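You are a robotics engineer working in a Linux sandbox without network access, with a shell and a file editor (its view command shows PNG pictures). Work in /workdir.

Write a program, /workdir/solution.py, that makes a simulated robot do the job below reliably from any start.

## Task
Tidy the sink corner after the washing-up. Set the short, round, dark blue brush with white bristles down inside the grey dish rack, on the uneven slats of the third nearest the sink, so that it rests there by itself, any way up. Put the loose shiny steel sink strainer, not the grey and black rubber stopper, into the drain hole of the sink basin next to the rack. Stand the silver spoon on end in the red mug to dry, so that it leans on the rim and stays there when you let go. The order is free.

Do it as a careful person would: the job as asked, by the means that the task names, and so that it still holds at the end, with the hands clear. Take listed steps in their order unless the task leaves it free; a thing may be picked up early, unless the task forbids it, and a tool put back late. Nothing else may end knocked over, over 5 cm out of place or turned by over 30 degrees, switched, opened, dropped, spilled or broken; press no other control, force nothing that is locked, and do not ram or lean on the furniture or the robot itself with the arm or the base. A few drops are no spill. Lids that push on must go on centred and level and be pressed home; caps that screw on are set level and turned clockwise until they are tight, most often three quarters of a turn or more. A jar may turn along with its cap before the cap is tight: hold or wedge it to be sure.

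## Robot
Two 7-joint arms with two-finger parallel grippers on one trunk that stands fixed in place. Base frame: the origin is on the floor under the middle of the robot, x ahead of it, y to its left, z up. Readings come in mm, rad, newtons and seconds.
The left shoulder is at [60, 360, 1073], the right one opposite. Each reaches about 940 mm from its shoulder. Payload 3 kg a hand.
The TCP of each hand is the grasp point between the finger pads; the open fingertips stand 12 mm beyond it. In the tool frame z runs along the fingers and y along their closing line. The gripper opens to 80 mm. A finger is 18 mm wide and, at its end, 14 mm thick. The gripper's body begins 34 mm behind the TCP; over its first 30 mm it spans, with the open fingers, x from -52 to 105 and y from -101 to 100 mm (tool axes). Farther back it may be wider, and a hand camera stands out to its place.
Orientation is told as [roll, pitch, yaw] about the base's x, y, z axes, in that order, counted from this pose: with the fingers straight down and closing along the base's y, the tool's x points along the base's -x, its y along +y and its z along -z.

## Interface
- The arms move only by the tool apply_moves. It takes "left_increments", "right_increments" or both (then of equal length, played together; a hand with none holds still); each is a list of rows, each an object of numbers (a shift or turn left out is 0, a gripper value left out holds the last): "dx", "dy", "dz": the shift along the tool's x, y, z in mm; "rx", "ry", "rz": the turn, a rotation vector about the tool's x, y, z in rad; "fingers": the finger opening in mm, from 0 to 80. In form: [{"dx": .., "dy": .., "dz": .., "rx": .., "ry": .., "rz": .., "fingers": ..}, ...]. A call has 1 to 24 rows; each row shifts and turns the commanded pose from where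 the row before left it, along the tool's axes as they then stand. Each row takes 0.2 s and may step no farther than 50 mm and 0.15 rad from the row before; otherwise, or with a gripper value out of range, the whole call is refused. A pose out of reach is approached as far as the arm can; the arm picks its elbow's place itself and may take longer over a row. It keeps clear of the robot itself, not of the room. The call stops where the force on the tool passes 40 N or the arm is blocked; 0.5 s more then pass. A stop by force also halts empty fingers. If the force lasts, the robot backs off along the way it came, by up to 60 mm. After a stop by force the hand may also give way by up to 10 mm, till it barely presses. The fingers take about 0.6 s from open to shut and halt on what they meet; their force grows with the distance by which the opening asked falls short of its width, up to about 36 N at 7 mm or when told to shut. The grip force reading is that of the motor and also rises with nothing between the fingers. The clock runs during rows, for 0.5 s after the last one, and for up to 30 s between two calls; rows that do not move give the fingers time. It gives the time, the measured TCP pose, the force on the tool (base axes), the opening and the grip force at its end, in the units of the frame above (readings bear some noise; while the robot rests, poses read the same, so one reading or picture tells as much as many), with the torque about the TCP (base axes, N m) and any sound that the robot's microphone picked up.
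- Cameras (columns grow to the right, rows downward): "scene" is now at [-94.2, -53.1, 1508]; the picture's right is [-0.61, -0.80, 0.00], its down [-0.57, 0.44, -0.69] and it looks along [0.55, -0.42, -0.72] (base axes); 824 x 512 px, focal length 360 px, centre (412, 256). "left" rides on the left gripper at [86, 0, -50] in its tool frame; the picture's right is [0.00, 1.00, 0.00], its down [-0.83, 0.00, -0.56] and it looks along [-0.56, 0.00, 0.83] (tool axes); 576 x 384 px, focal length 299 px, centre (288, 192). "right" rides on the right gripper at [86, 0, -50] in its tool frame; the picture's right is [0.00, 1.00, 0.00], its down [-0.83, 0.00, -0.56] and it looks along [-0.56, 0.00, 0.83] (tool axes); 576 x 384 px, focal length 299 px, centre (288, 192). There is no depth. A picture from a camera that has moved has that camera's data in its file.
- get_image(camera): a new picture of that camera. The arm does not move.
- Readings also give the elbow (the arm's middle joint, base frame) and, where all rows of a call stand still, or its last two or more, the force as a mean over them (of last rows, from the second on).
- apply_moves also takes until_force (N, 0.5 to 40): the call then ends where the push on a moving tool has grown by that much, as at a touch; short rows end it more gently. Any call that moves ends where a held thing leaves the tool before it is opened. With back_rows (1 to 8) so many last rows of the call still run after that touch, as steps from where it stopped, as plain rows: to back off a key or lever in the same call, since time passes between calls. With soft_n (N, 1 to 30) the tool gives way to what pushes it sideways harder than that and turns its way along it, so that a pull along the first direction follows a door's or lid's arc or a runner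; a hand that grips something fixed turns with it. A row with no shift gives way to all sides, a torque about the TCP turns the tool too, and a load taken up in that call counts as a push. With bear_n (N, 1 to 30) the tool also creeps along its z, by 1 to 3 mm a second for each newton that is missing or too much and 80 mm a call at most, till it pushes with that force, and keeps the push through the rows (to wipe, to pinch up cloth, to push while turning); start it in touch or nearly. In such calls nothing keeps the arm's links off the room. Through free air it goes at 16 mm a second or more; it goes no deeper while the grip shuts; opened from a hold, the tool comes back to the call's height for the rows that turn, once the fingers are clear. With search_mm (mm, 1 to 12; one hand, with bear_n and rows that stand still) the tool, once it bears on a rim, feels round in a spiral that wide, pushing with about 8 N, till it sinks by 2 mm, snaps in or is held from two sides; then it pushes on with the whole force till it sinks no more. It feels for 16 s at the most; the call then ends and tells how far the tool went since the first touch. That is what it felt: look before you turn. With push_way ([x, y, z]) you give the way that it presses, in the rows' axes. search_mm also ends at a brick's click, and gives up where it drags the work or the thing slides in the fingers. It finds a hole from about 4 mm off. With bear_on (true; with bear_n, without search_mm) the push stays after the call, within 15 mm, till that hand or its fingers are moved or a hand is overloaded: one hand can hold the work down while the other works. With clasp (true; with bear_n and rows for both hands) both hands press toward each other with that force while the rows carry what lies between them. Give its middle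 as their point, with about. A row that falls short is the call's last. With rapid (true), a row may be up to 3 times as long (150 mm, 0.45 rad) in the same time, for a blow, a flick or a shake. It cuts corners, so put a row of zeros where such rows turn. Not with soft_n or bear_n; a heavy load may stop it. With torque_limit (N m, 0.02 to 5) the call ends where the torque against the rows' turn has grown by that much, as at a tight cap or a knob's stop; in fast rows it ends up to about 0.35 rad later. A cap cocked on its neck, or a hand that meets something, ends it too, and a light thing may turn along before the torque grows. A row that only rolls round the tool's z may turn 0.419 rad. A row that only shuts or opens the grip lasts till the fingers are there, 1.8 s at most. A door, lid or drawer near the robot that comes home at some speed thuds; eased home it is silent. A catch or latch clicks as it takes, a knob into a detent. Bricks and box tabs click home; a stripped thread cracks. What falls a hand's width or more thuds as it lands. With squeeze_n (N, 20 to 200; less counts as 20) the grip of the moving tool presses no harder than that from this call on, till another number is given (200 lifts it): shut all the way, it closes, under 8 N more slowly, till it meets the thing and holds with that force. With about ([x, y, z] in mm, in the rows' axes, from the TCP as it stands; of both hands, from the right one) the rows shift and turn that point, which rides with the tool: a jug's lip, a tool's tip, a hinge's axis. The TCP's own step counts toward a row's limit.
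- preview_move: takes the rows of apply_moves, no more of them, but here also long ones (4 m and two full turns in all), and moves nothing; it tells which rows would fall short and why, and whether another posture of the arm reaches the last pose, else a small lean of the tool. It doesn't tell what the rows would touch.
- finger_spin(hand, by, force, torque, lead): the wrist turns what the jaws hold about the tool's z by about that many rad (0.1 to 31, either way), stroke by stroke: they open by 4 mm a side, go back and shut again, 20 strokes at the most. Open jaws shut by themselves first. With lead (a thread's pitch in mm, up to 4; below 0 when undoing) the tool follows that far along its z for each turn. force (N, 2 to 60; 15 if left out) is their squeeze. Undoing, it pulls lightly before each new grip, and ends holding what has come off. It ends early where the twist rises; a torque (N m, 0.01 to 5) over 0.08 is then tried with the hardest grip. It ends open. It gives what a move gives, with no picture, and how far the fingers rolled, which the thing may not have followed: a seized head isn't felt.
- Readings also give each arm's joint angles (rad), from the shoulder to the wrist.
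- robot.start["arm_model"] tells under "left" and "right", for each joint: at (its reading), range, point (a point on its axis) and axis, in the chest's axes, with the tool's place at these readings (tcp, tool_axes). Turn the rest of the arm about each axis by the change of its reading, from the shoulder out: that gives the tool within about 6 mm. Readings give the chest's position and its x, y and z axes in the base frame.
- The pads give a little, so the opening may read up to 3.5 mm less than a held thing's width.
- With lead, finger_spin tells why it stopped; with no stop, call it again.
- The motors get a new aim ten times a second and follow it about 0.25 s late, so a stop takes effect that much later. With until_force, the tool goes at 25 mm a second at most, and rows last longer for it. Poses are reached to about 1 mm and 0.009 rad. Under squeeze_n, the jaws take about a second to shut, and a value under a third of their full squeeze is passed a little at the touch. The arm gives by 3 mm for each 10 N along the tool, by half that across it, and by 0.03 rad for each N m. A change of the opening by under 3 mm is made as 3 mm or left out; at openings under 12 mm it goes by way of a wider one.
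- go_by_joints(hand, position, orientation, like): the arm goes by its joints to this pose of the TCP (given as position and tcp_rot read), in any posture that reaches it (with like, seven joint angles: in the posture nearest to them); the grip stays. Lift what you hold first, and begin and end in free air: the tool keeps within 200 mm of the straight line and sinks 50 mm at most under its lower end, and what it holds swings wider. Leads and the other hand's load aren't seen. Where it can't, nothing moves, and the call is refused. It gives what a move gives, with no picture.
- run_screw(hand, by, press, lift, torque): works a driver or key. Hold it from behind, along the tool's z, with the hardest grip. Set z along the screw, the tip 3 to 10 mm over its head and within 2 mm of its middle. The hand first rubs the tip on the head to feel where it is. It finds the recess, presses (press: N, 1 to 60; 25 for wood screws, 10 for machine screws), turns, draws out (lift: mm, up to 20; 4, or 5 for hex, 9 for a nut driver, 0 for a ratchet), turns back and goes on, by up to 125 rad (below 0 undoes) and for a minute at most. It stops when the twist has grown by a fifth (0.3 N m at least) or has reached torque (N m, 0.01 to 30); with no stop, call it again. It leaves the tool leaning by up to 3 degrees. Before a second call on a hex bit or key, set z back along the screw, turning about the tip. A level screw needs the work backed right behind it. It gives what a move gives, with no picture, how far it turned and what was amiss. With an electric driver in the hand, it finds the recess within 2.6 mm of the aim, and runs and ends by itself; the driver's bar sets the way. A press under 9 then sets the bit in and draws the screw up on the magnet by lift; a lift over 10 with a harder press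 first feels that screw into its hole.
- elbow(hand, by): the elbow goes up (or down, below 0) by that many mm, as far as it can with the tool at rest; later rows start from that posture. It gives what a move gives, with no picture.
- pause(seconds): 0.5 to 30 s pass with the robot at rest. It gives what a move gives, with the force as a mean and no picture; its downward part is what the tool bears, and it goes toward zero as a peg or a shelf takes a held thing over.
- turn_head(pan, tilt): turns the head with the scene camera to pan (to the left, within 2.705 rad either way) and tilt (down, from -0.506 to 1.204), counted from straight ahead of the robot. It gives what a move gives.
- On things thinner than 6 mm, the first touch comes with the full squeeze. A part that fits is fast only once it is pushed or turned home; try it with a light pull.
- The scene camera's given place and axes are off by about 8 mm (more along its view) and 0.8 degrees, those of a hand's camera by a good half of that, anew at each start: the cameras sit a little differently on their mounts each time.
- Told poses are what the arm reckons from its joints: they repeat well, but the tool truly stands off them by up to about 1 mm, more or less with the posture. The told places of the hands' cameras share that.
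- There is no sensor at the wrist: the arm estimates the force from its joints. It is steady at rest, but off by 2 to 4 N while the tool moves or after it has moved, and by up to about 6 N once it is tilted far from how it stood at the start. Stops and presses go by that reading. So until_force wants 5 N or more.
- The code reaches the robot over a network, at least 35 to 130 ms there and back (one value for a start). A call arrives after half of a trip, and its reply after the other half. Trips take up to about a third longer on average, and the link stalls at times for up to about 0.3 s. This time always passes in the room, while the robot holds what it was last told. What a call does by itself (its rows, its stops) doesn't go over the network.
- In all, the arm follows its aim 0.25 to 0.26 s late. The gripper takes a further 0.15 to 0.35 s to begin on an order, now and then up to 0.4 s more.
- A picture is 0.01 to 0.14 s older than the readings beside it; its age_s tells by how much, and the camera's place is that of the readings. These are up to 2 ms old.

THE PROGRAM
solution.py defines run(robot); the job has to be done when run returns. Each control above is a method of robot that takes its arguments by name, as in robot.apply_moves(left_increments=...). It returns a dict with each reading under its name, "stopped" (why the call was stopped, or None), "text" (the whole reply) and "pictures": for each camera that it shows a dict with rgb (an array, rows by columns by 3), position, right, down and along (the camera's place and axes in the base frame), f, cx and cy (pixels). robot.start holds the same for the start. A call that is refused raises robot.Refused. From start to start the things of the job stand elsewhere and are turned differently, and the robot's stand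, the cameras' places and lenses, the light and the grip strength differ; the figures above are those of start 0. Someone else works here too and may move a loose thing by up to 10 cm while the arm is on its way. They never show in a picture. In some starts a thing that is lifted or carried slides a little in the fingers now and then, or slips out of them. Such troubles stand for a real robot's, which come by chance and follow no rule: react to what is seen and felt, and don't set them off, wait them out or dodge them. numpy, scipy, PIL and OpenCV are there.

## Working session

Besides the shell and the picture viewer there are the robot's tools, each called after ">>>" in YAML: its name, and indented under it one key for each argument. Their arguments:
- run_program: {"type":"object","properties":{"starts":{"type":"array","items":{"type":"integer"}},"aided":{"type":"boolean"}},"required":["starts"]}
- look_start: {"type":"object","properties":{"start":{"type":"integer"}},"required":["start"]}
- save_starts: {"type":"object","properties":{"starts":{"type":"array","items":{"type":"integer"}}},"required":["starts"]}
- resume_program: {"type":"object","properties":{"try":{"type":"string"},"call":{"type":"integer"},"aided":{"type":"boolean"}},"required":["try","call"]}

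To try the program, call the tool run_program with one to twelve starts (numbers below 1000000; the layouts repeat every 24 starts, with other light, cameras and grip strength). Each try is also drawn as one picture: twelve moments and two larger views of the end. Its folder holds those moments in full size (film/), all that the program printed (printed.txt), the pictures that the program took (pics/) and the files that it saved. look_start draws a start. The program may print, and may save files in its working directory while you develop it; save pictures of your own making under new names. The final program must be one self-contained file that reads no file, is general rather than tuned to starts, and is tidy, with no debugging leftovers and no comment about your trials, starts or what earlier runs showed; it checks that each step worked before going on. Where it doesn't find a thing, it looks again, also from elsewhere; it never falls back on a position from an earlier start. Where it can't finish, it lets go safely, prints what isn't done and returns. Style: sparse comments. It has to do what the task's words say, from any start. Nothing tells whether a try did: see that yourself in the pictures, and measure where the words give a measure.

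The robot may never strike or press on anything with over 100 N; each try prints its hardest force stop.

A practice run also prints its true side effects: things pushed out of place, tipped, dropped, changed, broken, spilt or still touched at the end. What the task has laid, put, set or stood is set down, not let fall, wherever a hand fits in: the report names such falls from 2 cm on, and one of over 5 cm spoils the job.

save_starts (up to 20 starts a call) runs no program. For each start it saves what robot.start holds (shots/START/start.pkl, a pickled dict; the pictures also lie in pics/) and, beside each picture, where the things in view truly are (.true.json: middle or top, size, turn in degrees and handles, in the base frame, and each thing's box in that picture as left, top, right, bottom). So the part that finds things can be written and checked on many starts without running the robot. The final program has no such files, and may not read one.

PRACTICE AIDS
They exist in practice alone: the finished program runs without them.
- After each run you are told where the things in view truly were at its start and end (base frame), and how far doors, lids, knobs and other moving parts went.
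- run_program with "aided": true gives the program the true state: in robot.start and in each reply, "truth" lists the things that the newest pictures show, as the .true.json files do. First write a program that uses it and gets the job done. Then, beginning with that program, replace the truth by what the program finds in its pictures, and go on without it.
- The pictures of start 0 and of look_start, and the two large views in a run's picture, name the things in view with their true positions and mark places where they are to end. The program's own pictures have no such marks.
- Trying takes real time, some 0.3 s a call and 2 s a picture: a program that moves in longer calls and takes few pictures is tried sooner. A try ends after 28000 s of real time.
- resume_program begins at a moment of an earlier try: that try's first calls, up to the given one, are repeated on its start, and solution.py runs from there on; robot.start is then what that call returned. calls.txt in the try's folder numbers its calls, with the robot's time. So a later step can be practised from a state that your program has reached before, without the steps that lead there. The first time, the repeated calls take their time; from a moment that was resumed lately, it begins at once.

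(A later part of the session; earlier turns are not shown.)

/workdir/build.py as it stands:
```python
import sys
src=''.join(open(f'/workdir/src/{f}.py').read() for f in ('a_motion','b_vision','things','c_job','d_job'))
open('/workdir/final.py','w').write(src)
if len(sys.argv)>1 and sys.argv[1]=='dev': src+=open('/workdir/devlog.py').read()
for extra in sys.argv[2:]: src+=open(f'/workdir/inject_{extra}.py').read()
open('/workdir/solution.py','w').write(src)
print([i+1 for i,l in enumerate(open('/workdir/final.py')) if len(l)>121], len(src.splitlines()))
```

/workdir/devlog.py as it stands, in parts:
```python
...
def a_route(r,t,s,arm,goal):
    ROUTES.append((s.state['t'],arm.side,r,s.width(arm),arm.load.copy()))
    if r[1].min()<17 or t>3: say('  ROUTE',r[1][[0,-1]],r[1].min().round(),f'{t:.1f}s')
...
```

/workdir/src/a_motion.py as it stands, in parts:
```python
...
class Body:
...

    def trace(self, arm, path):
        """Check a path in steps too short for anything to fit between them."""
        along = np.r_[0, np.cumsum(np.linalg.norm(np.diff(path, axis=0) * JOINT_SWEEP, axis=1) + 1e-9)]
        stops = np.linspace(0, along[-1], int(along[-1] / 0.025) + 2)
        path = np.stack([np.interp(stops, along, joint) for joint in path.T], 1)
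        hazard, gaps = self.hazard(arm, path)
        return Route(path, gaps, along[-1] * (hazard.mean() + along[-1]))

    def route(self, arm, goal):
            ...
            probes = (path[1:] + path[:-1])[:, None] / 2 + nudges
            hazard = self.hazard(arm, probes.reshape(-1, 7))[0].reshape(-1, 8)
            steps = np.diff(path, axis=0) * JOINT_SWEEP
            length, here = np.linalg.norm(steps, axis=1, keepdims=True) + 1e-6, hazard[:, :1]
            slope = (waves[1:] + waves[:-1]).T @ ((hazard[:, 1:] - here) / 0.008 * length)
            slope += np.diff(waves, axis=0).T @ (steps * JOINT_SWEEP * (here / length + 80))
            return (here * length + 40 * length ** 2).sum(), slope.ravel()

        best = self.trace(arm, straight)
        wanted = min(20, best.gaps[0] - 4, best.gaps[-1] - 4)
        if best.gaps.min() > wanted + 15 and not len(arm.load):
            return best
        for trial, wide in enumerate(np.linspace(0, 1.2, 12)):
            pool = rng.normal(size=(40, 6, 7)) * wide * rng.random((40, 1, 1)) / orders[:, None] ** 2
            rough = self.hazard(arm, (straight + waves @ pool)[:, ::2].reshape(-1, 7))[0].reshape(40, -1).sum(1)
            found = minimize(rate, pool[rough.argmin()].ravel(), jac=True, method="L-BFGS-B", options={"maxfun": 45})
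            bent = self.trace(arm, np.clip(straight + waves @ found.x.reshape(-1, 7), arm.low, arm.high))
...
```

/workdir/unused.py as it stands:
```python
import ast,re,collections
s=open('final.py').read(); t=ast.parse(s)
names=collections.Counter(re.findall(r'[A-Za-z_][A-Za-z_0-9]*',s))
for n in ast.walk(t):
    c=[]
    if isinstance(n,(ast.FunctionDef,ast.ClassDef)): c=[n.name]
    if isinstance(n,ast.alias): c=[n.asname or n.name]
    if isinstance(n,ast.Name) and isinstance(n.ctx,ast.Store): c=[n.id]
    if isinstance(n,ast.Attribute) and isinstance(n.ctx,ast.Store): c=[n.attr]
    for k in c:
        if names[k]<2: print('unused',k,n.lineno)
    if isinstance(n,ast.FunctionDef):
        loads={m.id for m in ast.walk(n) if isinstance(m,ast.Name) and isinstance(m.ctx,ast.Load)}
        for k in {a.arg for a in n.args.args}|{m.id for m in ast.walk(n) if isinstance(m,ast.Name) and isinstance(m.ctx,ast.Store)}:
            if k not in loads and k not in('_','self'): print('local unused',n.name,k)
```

```bash
cd /workdir && sed -i "s/arm.side,r,s.width(arm)/arm.side,tuple(r),s.width(arm)/" devlog.py && rm -f runs/053*/log.pkl && python build.py && grep -H -E "ROUTE|STRAYS|DEVIATES|LEANT|TROUBLE|stopped|NONE" runs/053*/dev.txt | grep -v "spoon_grasp\|spoon_set_down\|spoon_slide" | cut -c10-200; grep -H "strainer_grasp" runs/053*/dev.txt | cut -c10-150; grep -A14 -m1 "strainer_grasp" runs/053_start172/dev.txt
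```

```text
[] 1749
start172/dev.txt:78   move {'until_force': 6} [-2.3  1.   4.7] [-0.3, -0.2, 3.2] stopped in row 16 (right hand)
start172/dev.txt:81   STRAYS False [-0.4 -1.  -4. ] 0.5 [0.58, 1.26, -1.04, 0.79, 0.9, 1.02, -1.51]
start172/dev.txt:96   move {'until_force': 6} [ 1.1  0.2 11. ] [-0.9, -1.1, 2.3] stopped in row 11 (right hand)
start172/dev.txt:152   move {'until_force': 6} [-0.6 -1.  15.5] [-2.1, -2.4, 1.1] stopped in row 7 (right hand):
start172/dev.txt:268   move {'until_force': 6} [ 0.  -0.4  4.2] [0.9, 2.1, 2.0] stopped in row 19 (left hand):
start172/dev.txt:273   ROUTE [13.  42.4] 13.0 1.4s
start173/dev.txt:71   move {'until_force': 6} [-2.   0.8  4.3] [-1.2, 0.9, 4.3] stopped in row 16 (right hand)
start173/dev.txt:90   move {'until_force': 6} [-0.6 -1.   9.4] [-3.3, 3.4, 0.6] stopped in row 13 (right hand)
start173/dev.txt:150   move {'until_force': 6} [ 0.7 -1.5  9.8] [-1.7, -0.3, -0.1] stopped in row 9 (right hand):
start173/dev.txt:203   move {'until_force': 6} [ 0.7  0.4 11.2] [-3.6, -2.2, 1.5] stopped in row 9 (right hand):
start173/dev.txt:276   move {'until_force': 6} [0.5 0.  3.4] [-1.4, 0.6, 0.8] stopped in row 19 (left hand):
start177/dev.txt:76   STRAYS False [-0.5 -0.8 -4.3] 0.3 [0.09, 0.6, -0.02, 1.59, -0.61, 0.67, -0.89]
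start177/dev.txt:92   move {'until_force': 6} [ 0.7 -0.1 10.3] [-0.8, -1.8, 1.4] stopped in row 13 (right hand)
start177/dev.txt:146   move {'until_force': 6} [-0.5 -1.  11. ] [-2.3, -0.9, 1.5] stopped in row 8 (right hand):
start177/dev.txt:196   move {'until_force': 6} [ 0.1 -0.  10.3] [-2.1, -0.6, 0.5] stopped in row 9 (right hand):
start177/dev.txt:251 TROUBLE confirm the spoon is not where it was w 23.5
start177/dev.txt:320   STRAYS False [0.7 0.2 2.9] 0.4 [0.8, 0.48, 0.44, 1.9, -1.01, 0.9, -1.2]
start177/dev.txt:325   ROUTE [10.  42.2] 10.0 1.6s
start182/dev.txt:73   move {'until_force': 6} [-1.4  2.   4.4] [-0.9, -1.8, 3.6] stopped in row 16 (right hand)
start182/dev.txt:94   move {'until_force': 6} [ 0.3  0.1 10.3] [0.4, -1.3, 3.8] stopped in row 12 (right hand)
start182/dev.txt:150   move {'until_force': 6} [ 0.1  0.2 24.2] [1.5, 0.9, 2.2] stopped in row 12 (right hand)
start182/dev.txt:201   move {'until_force': 6} [ 0.5 -0.6 10. ] [0.6, -0.3, 0.9] stopped in row 10 (right hand)
start182/dev.txt:276   move {'until_force': 6} [0.2 0.1 3.7] [-2.1, 0.0, 3.2] stopped in row 19 (left hand):
start184/dev.txt:86   STRAYS False [-0.1 -0.6 -4.1] 0.3 [0.26, 0.48, -0.12, 1.78, -0.66, 0.64, -0.75]
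start184/dev.txt:103   move {'until_force': 6} [-0.3 -0.1 10.5] [0.0, 0.7, 2.1] stopped in row 11 (right hand)
start184/dev.txt:137 stopped apply_moves stopped in row 5 (right hand): the held thing left the tool; the commanded pose is now the measured one
start184/dev.txt:137 TROUBLE move stopped in row 5 (right hand): the held thing left the tool; the commanded pose is now the measured one w 0.0
start184/dev.txt:140 TROUBLE check_grip the strainer has slipped out of the fingers w 24.1
start184/dev.txt:158   ROUTE [28.4  8. ] 8.0 0.4s
start184/dev.txt:175   ROUTE [ 7.4 25.2] 7.0 1.6s
start184/dev.txt:196   move {'until_force': 6} [ 0.5 -0.  10.5] [0.0, 0.7, 2.4] stopped in row 9 (right hand):
start184/dev.txt:276   move {'until_force': 6} [-0.1  0.2  3. ] [0.2, -0.1, 1.0] stopped in row 19 (left hand):
start185/dev.txt:78   move {'until_force': 6} [-0.6  0.9  4. ] [1.5, 0.6, 1.5] stopped in row 16 (right hand)
start185/dev.txt:97   move {'until_force': 6} [-1. -0. 11.] [0.6, 1.3, 3.0] stopped in row 12 (right hand)
start185/dev.txt:149   move {'until_force': 6} [-0.9 -0.2 12.9] [-0.8, 0.4, 1.3] stopped in row 7 (right hand):
start185/dev.txt:200   move {'until_force': 6} [ 0.2  0.2 10.6] [-1.2, 1.4, 0.0] stopped in row 9 (right hand):
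start185/dev.txt:277   move {'until_force': 6} [ 0.6 -1.   9.1] [0.6, -0.3, 1.1] stopped in row 21 (left hand):
start185/dev.txt:323   move {'until_force': 6} [ 0.2 -0.4  3. ] [0.0, 0.7, 0.6] stopped in row 19 (left hand):
start186/dev.txt:80   move {'until_force': 6} [-1.   0.7  5.1] [0.2, 0.5, 4.3] stopped in row 16 (right hand)
start186/dev.txt:100   move {'until_force': 6} [-0.   0.2 10.9] [2.7, 1.4, 2.1] stopped in row 13 (right hand)
start186/dev.txt:159   move {'until_force': 6} [-0.6  1.1 23. ] [-0.8, -0.4, 1.3] stopped in row 3 (right hand):
start186/dev.txt:205   move {'until_force': 6} [0.1 0.2 9.8] [1.3, 1.2, 1.7] stopped in row 9 (right hand):
start186/dev.txt:255   move {'until_force': 6} [ 0.4 -0.4 10.1] [1.7, 1.0, 2.0] stopped in row 10 (right hand)
start186/dev.txt:325   move {'until_force': 6} [ 0.3 -0.2  3.3] [0.8, -0.8, -0.9] stopped in row 19 (left hand):
start191/dev.txt:82   move {'until_force': 6} [-0.7  1.   3.1] [1.3, 1.1, 0.1] stopped in row 16 (right hand)
start191/dev.txt:104   move {'until_force': 6} [0.2 0.4 9.9] [2.0, -1.8, 0.4] stopped in row 13 (right hand)
start191/dev.txt:166   move {'until_force': 6} [ 1.1 -1.1 10.4] [-1.4, -3.3, -0.6] stopped in row 9 (right hand):
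start191/dev.txt:215   move {'until_force': 6} [ 0.6 -0.6 10.2] [-0.3, -1.0, 0.7] stopped in row 9 (right hand):
start191/dev.txt:287   move {'until_force': 6} [ 0.2 -0.2  3.3] [-1.9, -0.6, 2.6] stopped in row 19 (left hand):
start194/dev.txt:101   move {'until_force': 6} [ 1.1  0.6 10.7] [0.5, -0.3, 1.7] stopped in row 12 (right hand)
start194/dev.txt:158   move {'until_force': 6} [-0.6 -0.5 10.1] [0.0, -2.0, -2.0] stopped in row 10 (right hand)
start194/dev.txt:205   move {'until_force': 6} [-0.4  0.7 10.6] [0.8, -1.6, 0.6] stopped in row 9 (right hand):
start194/dev.txt:276 TROUBLE confirm the spoon is not where it was w 24.5
start194/dev.txt:317   move {'until_force': 6} [-0.4  0.3  4. ] [0.3, 1.0, 0.0] stopped in row 19 (left hand):
start194/dev.txt:322   ROUTE [14.1 42.7] 14.0 1.7s
start194/dev.txt:343   move {'until_force': 6} [-0.8 -1.2  2.7] [-1.4, 0.9, -1.3] stopped in row 13 (left hand):
start196/dev.txt:74   move {'until_force': 6} [-2.3  2.2  5.5] [-0.8, 0.5, 2.8] stopped in row 16 (right hand)
start196/dev.txt:92   move {'until_force': 6} [-0.5  1.3  8.8] [0.6, 0.0, 1.3] stopped in row 13 (right hand)
start196/dev.txt:154   move {'until_force': 6} [-0.2 -3.6 11.1] [-2.7, -0.2, 1.6] stopped in row 9 (right hand):
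start196/dev.txt:205   move {'until_force': 6} [ 0.6  0.1 30.6] [-0.4, 0.4, -0.5] stopped in row 11 (right hand)
start196/dev.txt:208   move {'until_force': 5} [-0.5 -0.5 25.8] [-1.1, 0.1, 0.8] stopped in row 5 (right hand):
start196/dev.txt:211   move {'until_force': 5} [ 0.  -0.3 25.7] [-0.3, 0.6, 0.3] stopped in row 5 (right hand):
start196/dev.txt:216   move {'until_force': 5} [ 0.5 -0.7  4.5] [-0.9, 0.7, -1.1] stopped in row 16 (right hand)
start196/dev.txt:290   move {'until_force': 6} [ 0.4 -0.3  3.1] [1.0, -1.1, -0.1] stopped in row 19 (left hand):
start196/dev.txt:295   ROUTE [14.9 42.9] 15.0 1.7s
start206/dev.txt:72   move {'until_force': 6} [-2.5 -0.9  4.6] [-0.7, 0.2, 1.9] stopped in row 16 (right hand)
start206/dev.txt:94   move {'until_force': 6} [-0.3  1.  11.1] [-0.1, 2.0, 0.4] stopped in row 12 (right hand)
start206/dev.txt:152   move {'until_force': 6} [-0.3 -2.7 21.3] [-0.7, -1.8, -1.0] stopped in row 4 (right hand):
start206/dev.txt:201   move {'until_force': 6} [-0.1  0.2 10.1] [-1.2, 2.9, -0.3] stopped in row 9 (right hand):
start206/dev.txt:273   move {'until_force': 6} [ 0.4 -0.2  3.3] [-1.7, 1.4, 1.3] stopped in row 19 (left hand):
start210/dev.txt:81   move {'until_force': 6} [-1.7  1.6  5.2] [-0.3, -1.1, 2.4] stopped in row 16 (right hand)
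start210/dev.txt:99   move {'until_force': 6} [ 0.9 -0.2  9.1] [-1.0, -0.1, 1.4] stopped in row 13 (right hand)
start210/dev.txt:160   move {'until_force': 6} [-0.3 -0.  22.2] [-1.6, 0.3, 0.4] stopped in row 3 (right hand):
start210/dev.txt:209   move {'until_force': 6} [ 0.4 -0.4 11.5] [-0.4, -0.2, 2.5] stopped in row 9 (right hand):
start210/dev.txt:282   move {'until_force': 6} [0.5 0.6 2.2] [-2.0, -2.5, 0.0] stopped in row 19 (left hand):
start172/dev.txt:113   strainer_grasp r [-76.   53.8   0.1   0.2] gap 12.6 cost 58.1 
start172/dev.txt:170   strainer_grasp r [-1.5 21.3  0.1  0.1] gap 9.9 cost 0.5 
start173/dev.txt:110   strainer_grasp r [-56.5  58.7   0.   -0.6] gap 16.2 cost 13.6 
start173/dev.txt:170   strainer_grasp r [  4.5 149.6   0.1  -0.1] gap 9.9 cost 0.9 
start177/dev.txt:109   strainer_grasp r [-49.3  78.    0.   -0.5] gap 8.9 cost 6.6 
start177/dev.txt:163   strainer_grasp r [  0.  133.8   0.3  -0.6] gap 15.5 cost 0.7 
start182/dev.txt:110   strainer_grasp r [-73.4  55.    0.5  -0.6] gap 18.1 cost 45.8 
start182/dev.txt:163   strainer_grasp r [ -0.  123.4   0.5   0.1] gap 15.3 cost 1.2 
start184/dev.txt:121   strainer_grasp r [-49.3  68.5   0.   -0.3] gap 8.8 cost 6.4 
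start184/dev.txt:154   strainer_grasp r [ 6.1 -8.1  0.4  0.3] gap 7.7 cost 9.6 
start185/dev.txt:115   strainer_grasp r [-55.9  63.2   0.   -0.3] gap 15.8 cost 11.8 
start185/dev.txt:167   strainer_grasp r [ 0.  73.1  0.3 -0.8] gap 11.8 cost 0.8 
start186/dev.txt:119   strainer_grasp r [-72.6  55.6   0.1  -0.1] gap 19.0 cost 43.7 
start186/dev.txt:174   strainer_grasp r [ 24.5 -61.3   0.4  -1. ] gap 12.2 cost 2.7 
start186/dev.txt:217   strainer_grasp r [ 0.  64.8  0.6 -0.7] gap 10.3 cost 0.8 
start191/dev.txt:125   strainer_grasp r [-54.4  59.2   0.5  -0.5] gap 9.0 cost 9.9 
start191/dev.txt:185   strainer_grasp r [  0.  -72.    0.4  -0.9] gap 10.6 cost 0.3 
start194/dev.txt:120   strainer_grasp r [-50.1  67.5   0.1  -0.4] gap 9.5 cost 6.9 
start194/dev.txt:176   strainer_grasp r [ 0.  45.   0.2 -0. ] gap 12.3 cost 0.2 
start196/dev.txt:112   strainer_grasp r [-76.   37.    0.4  -0.4] gap 10.0 cost 61.6 
start196/dev.txt:171   strainer_grasp r [ -0.  103.2   0.4  -0.1] gap 9.9 cost 0.9 
start206/dev.txt:112   strainer_grasp r [-72.4  54.5   0.1  -0.9] gap 17.1 cost 42.4 
start206/dev.txt:168   strainer_grasp r [   0.  -135.3    0.5   -0.8] gap 10.4 cost 0.6 
start210/dev.txt:117   strainer_grasp r [-72.7  38.6   0.1  -0.6] gap 18.1 cost 43.9 
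start210/dev.txt:173   strainer_grasp r [ -0.  152.7   0.1  -1. ] gap 10.0 cost 1.2 
113   strainer_grasp r [-76.   53.8   0.1   0.2] gap 12.6 cost 58.1 
124   confirm 20 0.44 1.5
125   confirm 21 0.43 1.5
132   load 22 CHANGED [31.5  0.2 11.2] w 14.8 err [-0.   1.   0.2] 2d
132   strainer_set_down r [53.7 31.5  0.3 -0.2] gap 7.4 cost 5.0 {'seat': np.False_}
145   load 23  [31.5  0.2 11.2] w 14.8 err [-0.4  0.4  1.3] 4d
147   load 24  [31.5  0.2 11.2] w 14.8 err [0.1 0.1 0.8] 3d
152   move {'until_force': 6} [-0.6 -1.  15.5] [-2.1, -2.4, 1.1] stopped in row 7 (right hand):
152   lowered 5.5 w 14.8
170 seek strainer [25, 26] [  4.   2. 754.] tilt 10.0 0.33 err [ 0.5  0.3 -1. ] 4d 3.1s
170   strainer_grasp r [-1.5 21.3  0.1  0.1] gap 9.9 cost 0.5 
178   confirm 27 0.39 1.8
180   confirm 28 0.38 1.1
200 seek strainer [29, 30] [ -1.  -4. 747.] tilt 15.0 0.25 err [-1.1 -2.9 11.8] 15d 2.7s
212 seek strainer [29, 30, 31, 32] [ -1.  -1. 736.] tilt 1.0 0.28 err [-0.8  0.7  1.2] 1d 3.5s
```

```bash
cd /workdir && cat src/b_vision.py
```

```text
# ---------------------------------------------------------------- pictures

Pose = namedtuple("Pose", "at rot")
Fit = namedtuple("Fit", "at rot score")


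def blur(image, sigma):
    return cv2.GaussianBlur(image, (0, 0), sigma)


def sample(image, uv):
    uv = (uv - 0.5).astype(np.float32)
    return cv2.remap(image, uv, None, cv2.INTER_LINEAR, borderValue=0)


class Picture:
    """A picture with its camera, and the edges and tints that models are matched to."""

    def __init__(self, data, mount=np.zeros(6), fingers=()):
        self.data, self.fingers = data, fingers
        self.told = Rotation.from_matrix(np.array([data["right"], data["down"], data["along"]]).T).as_matrix()
        self.centre = np.array([data["cx"], data["cy"]], np.float32)
        self.f = float(data["f"])
        self.fields = {}
        self.mount(mount)

    def mount(self, offset):
        """Correct the camera's place by a shift (mm) and a turn (mrad) in its own axes."""
        self.eye = self.data["position"] + self.told @ offset[:3]
        self.axes = self.told @ Rotation.from_rotvec(offset[3:6] / 1000).as_matrix()

    def project(self, points):
        local = (points - self.eye) @ self.axes
        return self.centre + self.f * local[..., :2] / np.maximum(local[..., 2:], 1)

    def shows(self, points, border=8):
        return (np.abs(self.project(points) - self.centre) < self.centre - border).all(-1)

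    def on_level(self, uv, z):
        rays = np.c_[(uv - self.centre) / self.f, np.ones(len(uv))] @ self.axes.T
        return self.eye + rays * (z - self.eye[2]) / rays[:, 2:]

    def hull(self, points):
        """1 within the convex outline of the points."""
        mask = np.zeros(np.shape(self.data["rgb"])[:2], np.float32)
        return cv2.fillConvexPoly(mask, cv2.convexHull(np.int32(self.project(points))), 1)[..., None]

    def free(self):
        """1 where the robot's own fingers are not in the way."""
        mask = np.ones((*np.shape(self.data["rgb"])[:2], 1), np.float32)
        for corners in self.fingers:
            mask *= 1 - self.hull(corners)
        return mask

    def past(self, vessel, opening):
        """The picture with a vessel blanked out, save for what shows through its opening."""
        rest = Picture(self.data)
        rest.eye, rest.axes = self.eye, self.axes
        rest.free = self.free * np.maximum(1 - self.hull(vessel), self.hull(opening))
        return rest

    def logs(self):
        rgb = np.asarray(self.data["rgb"], np.float32)
        return np.log(blur(rgb, 0.7) + 0.12 * rgb.mean())

    def edges(self):
        """Each pixel's edge as the cosine and sine of twice its direction, times its clearness."""
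        gx, gy = (cv2.Scharr(self.logs, -1, *order) / 32 for order in ((1, 0), (0, 1)))
        double = np.dstack([(gx * gx - gy * gy).mean(2), (2 * gx * gy).mean(2)])
        power = np.linalg.norm(double, axis=2)
        size = np.sqrt(power)
        clear = size / (cv2.dilate(size, np.ones((3, 3))) + max(1.5 * np.median(size), 0.012))
        return double * (clear ** 2 / (power + 1e-9))[..., None] * self.free

    def tints(self):
        """How blue, how red, how light and how unlike its surroundings each pixel is."""
        r, g, b = np.moveaxis(self.logs, 2, 0)
        light = self.logs.mean(2)
        blue = b - np.maximum(r, g)
        red = r - np.maximum(g, b)
        usual = cv2.medianBlur(np.uint8(self.logs * 42), 71) / np.float32(42)
        odd = cv2.dilate(np.abs(self.logs - usual).max(2), np.ones((3, 3)))
        return np.dstack([np.clip((blue - np.median(blue) - 0.2) / 0.2, 0, 1),
                          np.clip((red - 0.45) / 0.35, 0, 1),
                          np.tanh((light - cv2.blur(light, (81, 81))) / 0.5),
                          np.clip((odd - 0.08) / 0.2, 0, 1)]) * self.free

    def field(self, reach):
        """Edges and tints, spread so that they are felt from about reach pixels away."""
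        level = int(np.clip(np.round(2 * np.log2(reach / 0.6)), 0, 9))
        if level not in self.fields:
            sigma = 0.6 * 2 ** (level / 2)
            edges = blur(self.edges, sigma) - 0.9 * blur(self.edges, 2 * sigma + 3)
            edges *= np.float32(np.hypot(1.2, sigma) * 1.7)
            size = np.linalg.norm(edges, axis=2, keepdims=True) + 1e-6
            self.fields[level] = edges * np.tanh(size) / size, blur(self.tints, sigma / 2)
        return self.fields[level]


def finger_corners(p, rot, width):
    """Corners of the convex pieces that cover the two fingers."""
    tip, bend, root = (10, 0.5, 16.5, 12.5), (11, 0.5, 21, -13), (15, 12, 42, -42)
    pieces = [np.array([(sx * x, width / 2 + y - 1, z) for x, *ys, z in piece for sx in (1, -1) for y in ys])
              for piece in ((tip, bend), (bend, root))]
    return [p + (piece * [1, side, 1]) @ rot.T for piece in pieces for side in (1, -1)]


def mount_offset(pictures, middle):
    """A hand camera's offset on its mount, from the speckles of the counter seen from several sides."""
    scale, half, patch, slack = 0.8, 190, 20, 26
    steps = np.arange(-half, half, scale)
    grid = np.dstack([*np.meshgrid(middle[0] + steps, middle[1] + steps, indexing="ij"),
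                      np.full((len(steps),) * 2, COUNTER_Z)])
    maps = []
    for picture in pictures:
        grey = sample(picture.logs.mean(2), picture.project(grid))
        maps.append((np.clip(blur(grey, 1) - blur(grey, 5), -0.08, 0.08), picture.shows(grid, 30)))
    pairs = []
    spots = list(itertools.product(range(patch + slack, len(steps) - patch - slack, 22), repeat=2))
    for a, b in itertools.combinations(range(len(pictures)), 2):
        found = []
        for i, j in spots:
            if not (maps[a][1][i, j] and maps[b][1][i, j]):
                continue
            window, piece = (maps[k][0][i - n:i + n + 1, j - n:j + n + 1] for k, n in ((b, patch + slack), (a, patch)))
            match = cv2.matchTemplate(window, piece, cv2.TM_CCOEFF_NORMED)
            u, v = np.unravel_index(match.argmax(), match.shape)
            rivals = match.copy()
            rivals[max(u - 4, 0):u + 5, max(v - 4, 0):v + 5] = 0
            if match[u, v] > max(0.5, rivals.max() / 0.7) and 0 < min(u, v) and max(u, v) < 2 * slack:
                fine = [(lo - hi) / (2 * (lo - 2 * mid + hi))
                        for lo, mid, hi in (match[u - 1:u + 2, v], match[u, v - 1:v + 2])]
                shift = np.array([u - slack + fine[0], v - slack + fine[1], 0]) * scale
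                found.append((pictures[a].project(grid[i, j]), pictures[b].project(grid[i, j] + shift)))
        if len(found) > 3:
            pairs.append((pictures[a], pictures[b], np.array(found)))
    if len(pairs) < 3:
        return None

    play = np.array([[4.5, 4.5, 8, 8, 8, 8]] + [[0.5, 0.5, 0.5, 1.5, 1.5, 1.5]] * len(pictures))

    def misses(x, soft):
        offsets = x.reshape(-1, 6) * play
        for picture, own in zip(pictures, offsets[1:]):
            picture.mount(offsets[0] + own)
        apart = np.concatenate([b.project(a.on_level(uv[:, 0], COUNTER_Z)) - uv[:, 1] for a, b, uv in pairs]).ravel()
        return np.r_[x, np.sign(apart) * np.sqrt(np.log1p((apart / soft) ** 2))]

    rough = least_squares(misses, np.zeros(play.size), args=(3,))
    fine = least_squares(misses, rough.x, args=(0.4,))
    doubt = np.sqrt(np.diag(np.linalg.inv(fine.jac.T @ fine.jac)))[:3] * play[0, :3]
    return fine.x[:6] * play[0] if doubt.max() < 2 and np.median(np.abs(fine.fun)) < 0.5 else None


# ---------------------------------------------------------------- shapes

BLUE, RED, LIGHT, ODD = np.eye(4)
Look = namedtuple("Look", "points tangents weights spots tints")


def trace(points, step, weight=1.0):
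    """Points along a line of corners, with their directions and weights."""
    points = np.array(points, float)
    run = np.r_[0, np.cumsum(np.linalg.norm(np.diff(points, axis=0), axis=1))]
    n = max(round(run[-1] / step), 1)
    at = (np.arange(n) + 0.5) * run[-1] / n
    ahead, middle, behind = (np.stack([np.interp(at + d, run, c) for c in points.T], 1) for d in (1, 0, -1))
    return middle, unit(ahead - behind), np.full(n, weight)


def ring(radius, z):
    return heading(np.linspace(0, 360, 73)) * radius + UP * z


def frame(x0, x1, y0, y1, z, rounding):
    corners = [(x1 - rounding, y1 - rounding), (x0 + rounding, y1 - rounding),
               (x0 + rounding, y0 + rounding), (x1 - rounding, y0 + rounding)]
    line = np.vstack([[x, y, z] + rounding * heading(90 * k + np.linspace(0, 90, 7))
                      for k, (x, y) in enumerate(corners)])
    return np.vstack([line, line[0]])


class Outline:
    """A shape whose edges are the same from every side."""

    def __init__(self, traces, spots=(), tints=()):
        points, tangents, weights = map(np.concatenate, zip(*traces))
        self.look = Look(points, tangents, weights / weights.sum(),
                         np.reshape(spots, (-1, 3)), np.reshape(tints, (-1, 4)) / max(len(spots), 1))

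    def seen(self, eye, at, rot, alike):
        yield np.arange(len(at)), rot, self.look


class Turned:
    """A shape turned about z; its profile lists radius, height, crease and the tint up to the next point."""

    def __init__(self, profile, step, colour):
        self.rh = np.array([p[:2] for p in profile], float)
        self.creases = [p[2] for p in profile]
        self.tints = [p[3] if len(p) > 3 else None for p in profile]
        self.step, self.colour = step, colour
        self.solid = np.zeros((800, 320), np.uint8)
        cv2.fillPoly(self.solid, [np.int32(self.rh * 4 + [0, 400])], 1)

    def visible(self, points, normals, eye):
        path = (points + 0.6 * normals)[:, None] + unit(eye - points)[:, None] * np.geomspace(1, 130, 70)[:, None]
        cells = np.stack([np.hypot(path[..., 0], path[..., 1]), path[..., 2]], -1) * 4 + [0, 400]
        return ~sample(self.solid, cells).any(1)

    @functools.cache
    def look(self, polar, distance):
        """The creases, outlines and tinted spots that show from an eye in the x-z plane."""
        eye = heading(0, polar) * distance
        runs = np.diff(self.rh, axis=0)
        outward = unit(runs[:, ::-1] * [1, -1])
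        edges, spots = [], []
        for k, (r, h) in enumerate(self.rh[1:-1], 1):
            points, tangents, _ = trace(ring(r, h), self.step)
            before, after = (unit(flat(points)) * nr + UP * nh for nr, nh in outward[k - 1:k + 1])
            outline = dot(before, eye - points) * dot(after, eye - points) < 0
            edges.append((points, tangents, np.maximum(self.creases[k], outline), unit(before + after)))
        for k, (nr, nh) in enumerate(outward):
            (r0, h0), (r1, h1) = self.rh[k:k + 2]
            graze = (nr * r0 + nh * (h0 - eye[2])) / (nr * eye[0] + 1e-9)
            for side in (1, -1) if abs(graze) < 1 and nr > 0 else ():
                out = np.array([graze, side * np.sqrt(1 - graze ** 2), 0])
                length = np.linalg.norm(runs[k])
                points, tangents, weights = trace([out * r0 + UP * h0, out * r1 + UP * h1], self.step)
                edges.append((points, tangents, weights * length / len(points) / self.step,
                              np.tile(out * nr + UP * nh, (len(points), 1))))
            if self.tints[k] is not None:
                for r, h in trace(self.rh[k:k + 2], 2 * self.step)[0]:
                    points = trace(ring(r, h), 2 * self.step)[0]
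                    normals = unit(flat(points)) * nr + UP * nh
                    facing = dot(normals, unit(eye - points))
                    shown = (facing > 0.15) & self.visible(points, normals, eye)
                    tints = np.outer(facing[shown], self.tints[k]) * min(np.linalg.norm(runs[k]), 9)
                    spots.append((points[shown], tints))
        points, tangents, weights, normals = map(np.concatenate, zip(*edges))
        weights = weights * np.linalg.norm(np.cross(tangents, unit(eye - points)), axis=1)
        shown = self.visible(points, normals, eye) & (weights > 0)
        places, tints = map(np.concatenate, zip(*spots))
        return Look(points[shown], tangents[shown], weights[shown] / weights[shown].sum(),
                    places, tints * self.colour / (np.abs(tints).sum() + 20))

    def seen(self, eye, at, rot, alike):
        axis, toward = rot[:, :, 2], eye - at
        near = across(toward + 1e-3, axis)
        facing = np.stack([near, np.cross(axis, near), axis], -1)
        coarse = 3 if alike else 10
        keys = np.round(angle(toward, axis) / coarse) * coarse * 100
        keys += np.round(4 * np.log(np.maximum(np.linalg.norm(toward, axis=1), 70)))
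        for key in keys[:1] if alike else np.unique(keys):
            group = np.arange(len(at)) if alike else np.flatnonzero(keys == key)
            yield group, facing[group], self.look(key // 100, np.exp(key % 100 / 4))


def match(shape, pictures, at, rot, reach, thin=1, alike=False):
    """How well each pose of a shape agrees with the pictures, to within reach mm."""
    score, in_view = np.zeros((2, len(at)))
    for picture in pictures:
        shown = np.flatnonzero(picture.shows(at, -100))
        if not len(shown):
            continue
        depth = np.median((at[shown] - picture.eye) @ picture.axes[:, 2])
        edges, tints = picture.field(reach * picture.f / max(depth, 50))
        for part in np.array_split(shown, len(shown) // 20000 + 1):
            for group, facing, look in shape.seen(picture.eye, at[part], rot[part], alike):
                group = part[group]
                turned = (picture.axes.T @ facing).astype(np.float32).swapaxes(0, 1)
                origin = ((at[group] - picture.eye) @ picture.axes).astype(np.float32).T[:, :, None]

                def pixels(points):
                    x, y, z = turned @ points.T.astype(np.float32) + origin
                    z = np.maximum(z, 1)
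                    return x / z, y / z, np.stack([x / z, y / z], -1) * picture.f + picture.centre

                x, y, uv = pixels(look.points[::thin])
                tx, ty, tz = turned @ look.tangents[::thin].T.astype(np.float32)
                du, dv = tx - x * tz, ty - y * tz
                edge = sample(edges, uv)
                agree = (edge[..., 0] * (dv * dv - du * du) - edge[..., 1] * 2 * du * dv) / (du * du + dv * dv + 1e-6)
                total = agree @ look.weights[::thin]
                if len(look.spots):
                    tint = sample(tints, pixels(look.spots[::thin])[2])
                    total += np.einsum("nmk,mk->n", tint, look.tints[::thin])
                score[group] += total * thin
                in_view[group] += sample(picture.free, uv) @ look.weights[::thin] * thin
    return score / np.maximum(in_view, 0.35 if len(pictures) == 1 else 1.4)


def displaced(pose, x, pivot):
    """Poses shifted and turned about a pivot, all in a pose's own axes, in mm and degrees."""
    turned = pose.rot @ Rotation.from_rotvec(x[:, 3:], degrees=True).as_matrix()
    return pose.at + x[:, :3] @ pose.rot.T + (pose.rot - turned) @ pivot, turned


def refine(shape, pictures, pose, play, reaches, pivot=(0, 0, 0)):
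    """Climb from a pose to the best fit within about that play."""
    mean, root = np.zeros(6), np.eye(6)
    for reach in np.repeat(reaches, 4):
        x = mean + rng.normal(size=(110, 6)) @ root.T
        x[0] = mean
        score = match(shape, pictures, *displaced(pose, x * play, pivot), reach, alike=True) - 0.002 * dot(x, x)
        best = x[np.argsort(-score)[:12]]
        root = np.linalg.cholesky(0.4 * root @ root.T + 0.05 * (best - mean).T @ (best - mean))
        mean = best.mean(0)
    at, rot = displaced(pose, mean[None] * play, pivot)
    return Fit(at[0], rot[0], match(shape, pictures, at, rot, reaches[-1], alike=True)[0])


def shortlist(shape, pictures, at, rot, count, reach=4):
    """The best of many poses, no two alike."""
    keep = np.argsort(-match(shape, pictures, at, rot, reach * 1.3, thin=5))[:max(len(at) // 25, 1500)]
    at, rot = at[keep], rot[keep]
    score = match(shape, pictures, at, rot, reach)
    found = []
    while len(found) < count and np.isfinite(score.max()):
        i = score.argmax()
        found.append(Pose(at[i], rot[i]))
        apart = np.linalg.norm(at - at[i], axis=1) / reach
        score[apart < 10] *= 0.85
        score[(apart < 3) & (np.abs(rot - rot[i]).max((1, 2)) < 0.5)] = -np.inf
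    return found


def search(shape, pictures, at, rot, play, reach=3.5, finest=0.5, count=5):
    """The best fits that many poses lead to, the best one first."""
    reaches = np.geomspace(reach, finest, 4)
    fits = [refine(shape, pictures, pose, play, reaches) for pose in shortlist(shape, pictures, at, rot, count, reach)]
    return sorted(fits, key=lambda fit: -fit.score)


def spread_out(middle, half, step):
    xs, ys = (np.arange(-h, h + 1, step) for h in np.broadcast_to(half, 2))
    return middle + np.array([(x, y, 0) for x in xs for y in ys], float)


def each_with_each(places, rots):
    return np.repeat(places, len(rots), 0), np.tile(rots, (len(places), 1, 1))
```

```bash
cd /workdir && cat src/things.py; python unused.py
```

```text
# ---------------------------------------------------------------- the kitchen and its things

KITCHEN_SHAPE = Outline(
    [trace([(343, -600, 105), (343, 885, 105), (343, 885, 0), (-294, 875, 0), (-294, -600, 0)], 20, 0.7),
     trace([(343, 700, 0), (343, 885, 0)], 20),
     trace(frame(-242, 290, -620, 250, 2, 30)[7:21], 20), trace(frame(-200, 190, -180, 195, 0, 60), 20),
     trace(ring(60, -152), 12), trace(ring(43, -155), 12)],
    [(343, y, 75) for y in range(-180, 860, 60)] + [(243, -189, z) for z in range(60, 300, 20)],
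    [-0.3 * LIGHT] * 30)
DRAIN_SHAPE = Outline(
    [trace(ring(r, z), 5) for r, z in ((63.5, 14.5), (57.5, 14.5), (43, 10.5), (24, -16.5), (4, -17.5))])
DRAIN_PROFILE = (24, 43, 43.1, 46, 58, 64), (728, 742, 755.5, 759, 759.5, BASIN_Z)
RACK_GAPS = -154.4 + 28.15 * np.arange(12)
RACK_SHAPE = Outline(
    [trace(frame(-152, 162, -177, 177, 0, 20), 8), trace(frame(-161, 171, -187, 199, 48, 24), 8, 1.5)]
    + [trace([(-148, y + side, 0), (158, y + side, 0)], 26, 0.15) for y in RACK_GAPS for side in (-4, 4)],
    [(x, y + side, 0) for x in range(-140, 160, 48) for y in RACK_GAPS for side in (0, 14)],
    [-0.1 * LIGHT, 0.1 * LIGHT] * 84)
BRUSH_SHAPE = Turned(
    [(0, -55, 0, BLUE), (10, -53.5, 0, BLUE), (16.5, -50, 0, BLUE), (19, -44.5, 0), (19, -41.5, 0.5, BLUE),
     (27, -41, 0, BLUE), (29.3, -38, 0, BLUE), (29.3, -32, 0.7, -LIGHT), (24, -17, 0, -LIGHT),
     (22.5, -10, 0, -LIGHT), (23, -4, 0.7, LIGHT), (27, -2.5, 0, LIGHT), (29.5, 3, 0, LIGHT),
     (29.5, 10, 0, LIGHT), (27, 15, 0.7), (22, 16.5, 0), (0, 17, 0)], 3.5, 0.6)
STRAINER_SHAPE = Turned(
    [(0, -28.5, 0), (3, -28.5, 0), (3, -7, 0, -LIGHT), (14, -6.3, 0, -LIGHT), (21, -3.5, 0, -LIGHT),
     (24, -1, 0.8), (23, 0.5, 0), (33, 3.5, 0), (36.8, 6.5, 0), (37.6, 10, 0), (38, 19.5, 0), (39.2, 20.7, 1),
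     (37, 21.2, 0.6), (36.4, 8.8, 0.8), (24, 2, 0), (2.5, 1, 0), (2.5, 19.3, 0), (6.5, 20.5, 0),
     (7.9, 23.5, 2.5), (6, 26.5, 0), (0, 28, 0)], 3.5, 0.1)
STOPPER_SHAPE = Turned(
    [(0, -19, 0), (38, -19, 0), (38, -9, 0), (42, -7.5, 0.5), (42, -3, 1, LIGHT), (33, 6, 1, -LIGHT),
     (29, 12, 0, -LIGHT), (22, 15, 0.5), (20, 17.5, 0.3, -LIGHT), (13, 16, 1), (13, 7, 0), (0, 7, 0)], 4, 0.5)
MUG_SHAPE = Turned(
    [(0, -47, 0), (33, -47, 0.5, RED), (37.5, -41, 0, RED), (39, -20, 0, RED), (39.3, 46, 0), (39, 47.5, 1),
     (36, 47.5, 0.6, -RED), (33.5, -40, 0.4), (0, -40, 0)], 5, 0.7)
HANDLE_SHAPE = Outline(
    [trace([(42, y, 33), (60, y, 36), (73, y, 22)], 5) for y in (-7, 7)],
    [(48, 0, 31), (60, 0, 31), (70, 0, 20), (70, 0, 5), (62, 0, -10), (48, 0, -22)], [RED] * 6)
SPOON_SIDE = np.array(
    [(-95, 0, -6.5), (-92, 5.8, -7), (-80, 6.6, -7.5), (-70, 6.3, -7.3), (-50, 5.6, -4.5), (-25, 4.2, 0.2),
     (0, 2.9, 4.9), (15, 2.4, 7.6), (26, 3, 7.2), (33, 4.1, 6), (38, 10.6, 5.2), (46, 16.4, 4.2),
     (56, 19.4, 4), (65, 19.5, 4), (76, 17.5, 4.3), (86, 12.5, 5.2), (92, 6.8, 5.6), (94, 0, 5.5)])


def on_spoon(x, y=0):
    return np.stack(np.broadcast_arrays(x, y, np.interp(x, *SPOON_SIDE.T[::2])), -1)


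def spoon_edges(bowl):
    return [trace(part * [1, side, 1], 4, weight)
            for side in (1, -1) for part, weight in ((SPOON_SIDE[:9], 1), (SPOON_SIDE[8:], bowl))]


def spoon_spots(*grids):
    return [on_spoon(x, y) for xs, ys in grids for x in xs for y in ys]


ON_SPOON = spoon_spots((range(-84, 24, 9), [0]), ((48, 58, 68, 78), (-9, 0, 9)))
BY_SPOON = spoon_spots(((40, 55, 70, 85), (-30, 30)), ((-80, -50, -20, 10), (-15, 15)), ((-108, 106), (-6, 6)))
SPOON_SHAPE = Outline(spoon_edges(2.5), ON_SPOON + BY_SPOON,
                      [0.55 * ODD] * len(ON_SPOON) + [-0.75 * ODD] * len(BY_SPOON))
SPOON_OUTLINE = Outline(spoon_edges(3.5))

BOWL = np.array([62.0, 0.0, 0.0])
KNOB = np.array([0.0, 0.0, 23.5])
PIN = np.array([0.0, 0.0, -21.0])
SEATED_Z = 735.0
LEANING_Z = 755.0


@dataclass(eq=False)
class Thing:
    """A loose thing, in its own axes."""
    name: str
    shape: object
    sure: float             # the score from which a fit counts
    play: tuple             # how far a fit may stray from a resting pose, in mm and degrees
    rests: list             # the height of its middle, its roll, its pitch and a step in yaw, for each way to rest
    drums: list             # its bulk as an obstacle
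    balls: list = ()        # its bulk as a load
    opening: float = 0
    widths: tuple = ()      # the grip reads between these two while it holds the thing
    squeeze: float = 40
    held_shape: object = None
    loose: tuple = ()       # how far it tends to slide and pivot between the fingers
    tip: tuple = ()         # the point that has to hit its mark
    slack: float = 0        # by how much that point may be off

    def solids(self, pose):
        return [(pose.at + pose.rot @ middle, pose.rot @ axis, *size) for middle, axis, *size in self.drums]

    def bulk(self, pose):
        balls = np.array(self.balls, float)
        return np.c_[pose.at + balls[:, :3] @ pose.rot.T, balls[:, 3]]

    def resting(self, places, yaws=None):
        poses = [each_with_each(places + UP * height, turn(UP, np.arange(0, 360, step) if yaws is None else yaws)
                                @ turn([0, 1, 0], pitch) @ turn([1, 0, 0], roll))
                 for height, roll, pitch, step in self.rests]
        return map(np.concatenate, zip(*poses))


BRUSH = Thing("brush", BRUSH_SHAPE, 0.55, (5, 5, 5, 10, 10, 0),
              [(29, 0, 90, 20), (55, 0, 0, 360), (48, 0, 180, 360)],
              [((0, 0, -5), UP, 31, 50)], [(0, 0, z, 32) for z in (-28, 0, 22)], 74, (20, 68))
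STRAINER = Thing("strainer", STRAINER_SHAPE, 0.28, (5, 5, 5, 10, 10, 0),
                 [(23, 0, 45, 24), (9, 0, 17, 40), (27, 0, 162, 40), (29, 0, 180, 360)],
                 [((0, 0, 8), UP, 40, 15), ((0, 0, 0), UP, 8, 28)], [(0, 0, 8, 41), (0, 0, -22, 8)],
                 24, (1, 19), 40, STRAINER_SHAPE, loose=(4, 1, 4, 1.5, 16, 0), tip=(0, 0, -28), slack=5)
SPOON = Thing("spoon", SPOON_SHAPE, 0.4, (5, 5, 0.7, 8, 1.5, 4),
              [(9, 0, 0, 6), (9, 15, 0, 6), (9, -15, 0, 6), (9, 180, 2, 6)],
              [((0, 0, 0), (1, 0, 0), 10, 95), ((64, 0, 0), UP, 30, 8)],
              [(x, 0, 0, r) for x, r in ((-88, 10), (-60, 8), (0, 10), (30, 12), (55, 21), (75, 21))],
              24, (0.8, 16), 20, SPOON_OUTLINE, loose=(1.5, 0.8, 1.5, 8, 10, 1), tip=(94.5, 0, 3), slack=9)
MUG = Thing("mug", MUG_SHAPE, 0.36, (5, 5, 1, 0, 0, 0), [(47.5, 0, 0, 360)],
            [((0, 0, 0), UP, 40, 48), ((56, 0, 5), (0, 1, 0), 30, 8)])
STOPPER = Thing("stopper", STOPPER_SHAPE, 0.42, (5, 5, 3, 3, 3, 0), [(16, 0, 0, 360)],
                [((0, 0, 0), UP, 45, 19)])


def in_drain(drain):
    """The strainer's poses from seated to leaning in the drain."""
    places = np.vstack([spread_out(drain + UP * z, 9, 3) for z in np.arange(SEATED_Z, LEANING_Z + 9, 4)])
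    axes = [heading(np.arange(0, 360, 450 / tilt), tilt) for tilt in np.arange(0.1, 45, 7)]
    return each_with_each(places, aim(UP, np.vstack(axes)))


def lodged(drain):
    """The poses in which the strainer can come to rest when it falls into the drain's recess."""
    out, tilt, yaw = np.meshgrid(np.arange(0, 70, 3), np.arange(30, 181, 7.5), np.arange(0, 360, 12), indexing="ij")
    rots = aim(UP, heading(yaw, tilt))
    skin = np.vstack([ring(r, h)[::2] for r, h in STRAINER_SHAPE.rh] + [PIN])
    points = np.moveaxis(np.float32(rots) @ np.float32(skin.T), 3, 0)
    height = (np.interp(np.hypot(points[0] + out[..., None], points[1]), *DRAIN_PROFILE) - points[2]).max(-1)
    steady = height < np.maximum(minimum_filter(height, 3, mode=("nearest", "nearest", "wrap")) + 0.5, BASIN_Z)
    spins = turn(UP, np.arange(0, 360, 8))[:, None]
    at = apply(spins, np.stack([out, 0 * out, height], -1)[steady])
    return drain + at.reshape(-1, 3), (spins @ rots[steady]).reshape(-1, 3, 3)


def standing(up, toward, spin):
    """The spoon's axes with its handle along up and its hollow turned by spin from toward."""
    face = apply(turn(up, spin), across(toward, up))
    return np.stack([-up, np.cross(up, face), face], -1)


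def spoon_in_mug(pictures, mug):
    """The best fit of the spoon leaning on the mug's rim, scored to compare with one of it lying."""
    yaw, spin, lean, out = np.array(list(itertools.product(
        range(0, 360, 6), range(0, 360, 90), (14, 19, 24, 29, 34, 38), (30, 34, 38, 42)))).T
    up = heading(yaw, lean)
    rim = mug.at + 47.5 * UP + heading(yaw) * out[:, None]
    poses = rim + up * (93 - 88 / up[:, 2:]), standing(up, -heading(yaw), spin)
    vessel, opening = mug.at + np.vstack([ring(42, 49), ring(42, -47)]), mug.at + ring(33, 47.5)
    pictures = [picture.past(vessel, opening) for picture in pictures]
    fit = search(SPOON_OUTLINE, pictures, *poses, (3, 3, 3, 20, 5, 5), 2.5, 0.7, 8)[0]
    return fit._replace(score=1.25 * fit.score)
local unused seen alike
local unused seen eye
```

```bash
cd /workdir && sed -i 's/self\.trace(arm/self.vet(arm/; s/def trace(self, arm, path)/def vet(self, arm, path)/' src/a_motion.py && python build.py && python -c "import ast;ast.parse(open('solution.py').read())" && cp solution.py solution_054.py && cp -r src src_054 && diff solution_044.py solution.py
```

```text
[] 1749
27a28,29
> LIFT = 12.0  # a thing is raised this far before the hand draws back
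> 
131c133
<         line = [foot + UP * 925, foot + UP * 1060] + arc + [foot + out * 245 + UP * 1108]
---
>         line = [foot + UP * 925, foot + UP * 1060] + arc + [foot + out * 246 + UP * (1108 - LIFT)]
273a276
> Route = namedtuple("Route", "path gaps cost")
354c357
<             outer, least = q, np.full(len(q), np.inf)
---
>             outer, least, links = q, np.inf, np.inf
365c368
<                 least = np.minimum(least, gap)
---
>                 least, links = np.minimum(least, gap), np.minimum(links, gaps[:, :N_LINKS].min(1))
367a371
>             cost = cost + (np.maximum(30 - links, 0) / 6) ** 2
390a395,402
>     def vet(self, arm, path):
>         """Check a path in steps too short for anything to fit between them."""
>         along = np.r_[0, np.cumsum(np.linalg.norm(np.diff(path, axis=0) * JOINT_SWEEP, axis=1) + 1e-9)]
>         stops = np.linspace(0, along[-1], int(along[-1] / 0.025) + 2)
>         path = np.stack([np.interp(stops, along, joint) for joint in path.T], 1)
>         hazard, gaps = self.hazard(arm, path)
>         return Route(path, gaps, along[-1] * (hazard.mean() + along[-1]))
> 
392c404
<         """A smooth, short and safe path through the joints' space, and the least gap at each of its postures."""
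---
>         """A smooth, short and safe path through the joints' space."""
408,412c420,423
<         gap = self.hazard(arm, straight)[1]
<         wanted = min(20, gap[0] - 4, gap[-1] - 4)
<         best = (np.inf, straight, gap)
<         if gap.min() > wanted + 15 and not len(arm.load):
<             return straight, gap
---
>         best = self.vet(arm, straight)
>         wanted = min(20, best.gaps[0] - 4, best.gaps[-1] - 4)
>         if best.gaps.min() > wanted + 15 and not len(arm.load):
>             return best
417,420c428,430
<             path = np.clip(straight + waves @ found.x.reshape(-1, 7), arm.low, arm.high)
<             if found.fun < best[0]:
<                 best = found.fun, path, self.hazard(arm, path)[1]
<             if best[2].min() > wanted and (trial > 2 or not len(arm.load)):
---
>             bent = self.vet(arm, np.clip(straight + waves @ found.x.reshape(-1, 7), arm.low, arm.high))
>             best = min(best, bent, key=lambda route: route.cost + 20 * max(wanted - route.gaps.min(), 0))
>             if best.gaps.min() > wanted and (trial > 2 or not len(arm.load)):
422c432
<         if best[2].min() < min(5, wanted):
---
>         if best.gaps.min() < min(8, wanted):
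424c434
<         return best[1:]
---
>         return best
434c444
<         path, gap = self.route(arm, goal)
---
>         path, gaps, _ = self.route(arm, goal)
437c447
<             room = np.minimum(gap[last:k + 1], 110)
---
>             room = np.minimum(gaps[last:k + 1], 110)
1542c1552
<             body.lift(arm, 12)
---
>             body.lift(arm, LIFT)
```

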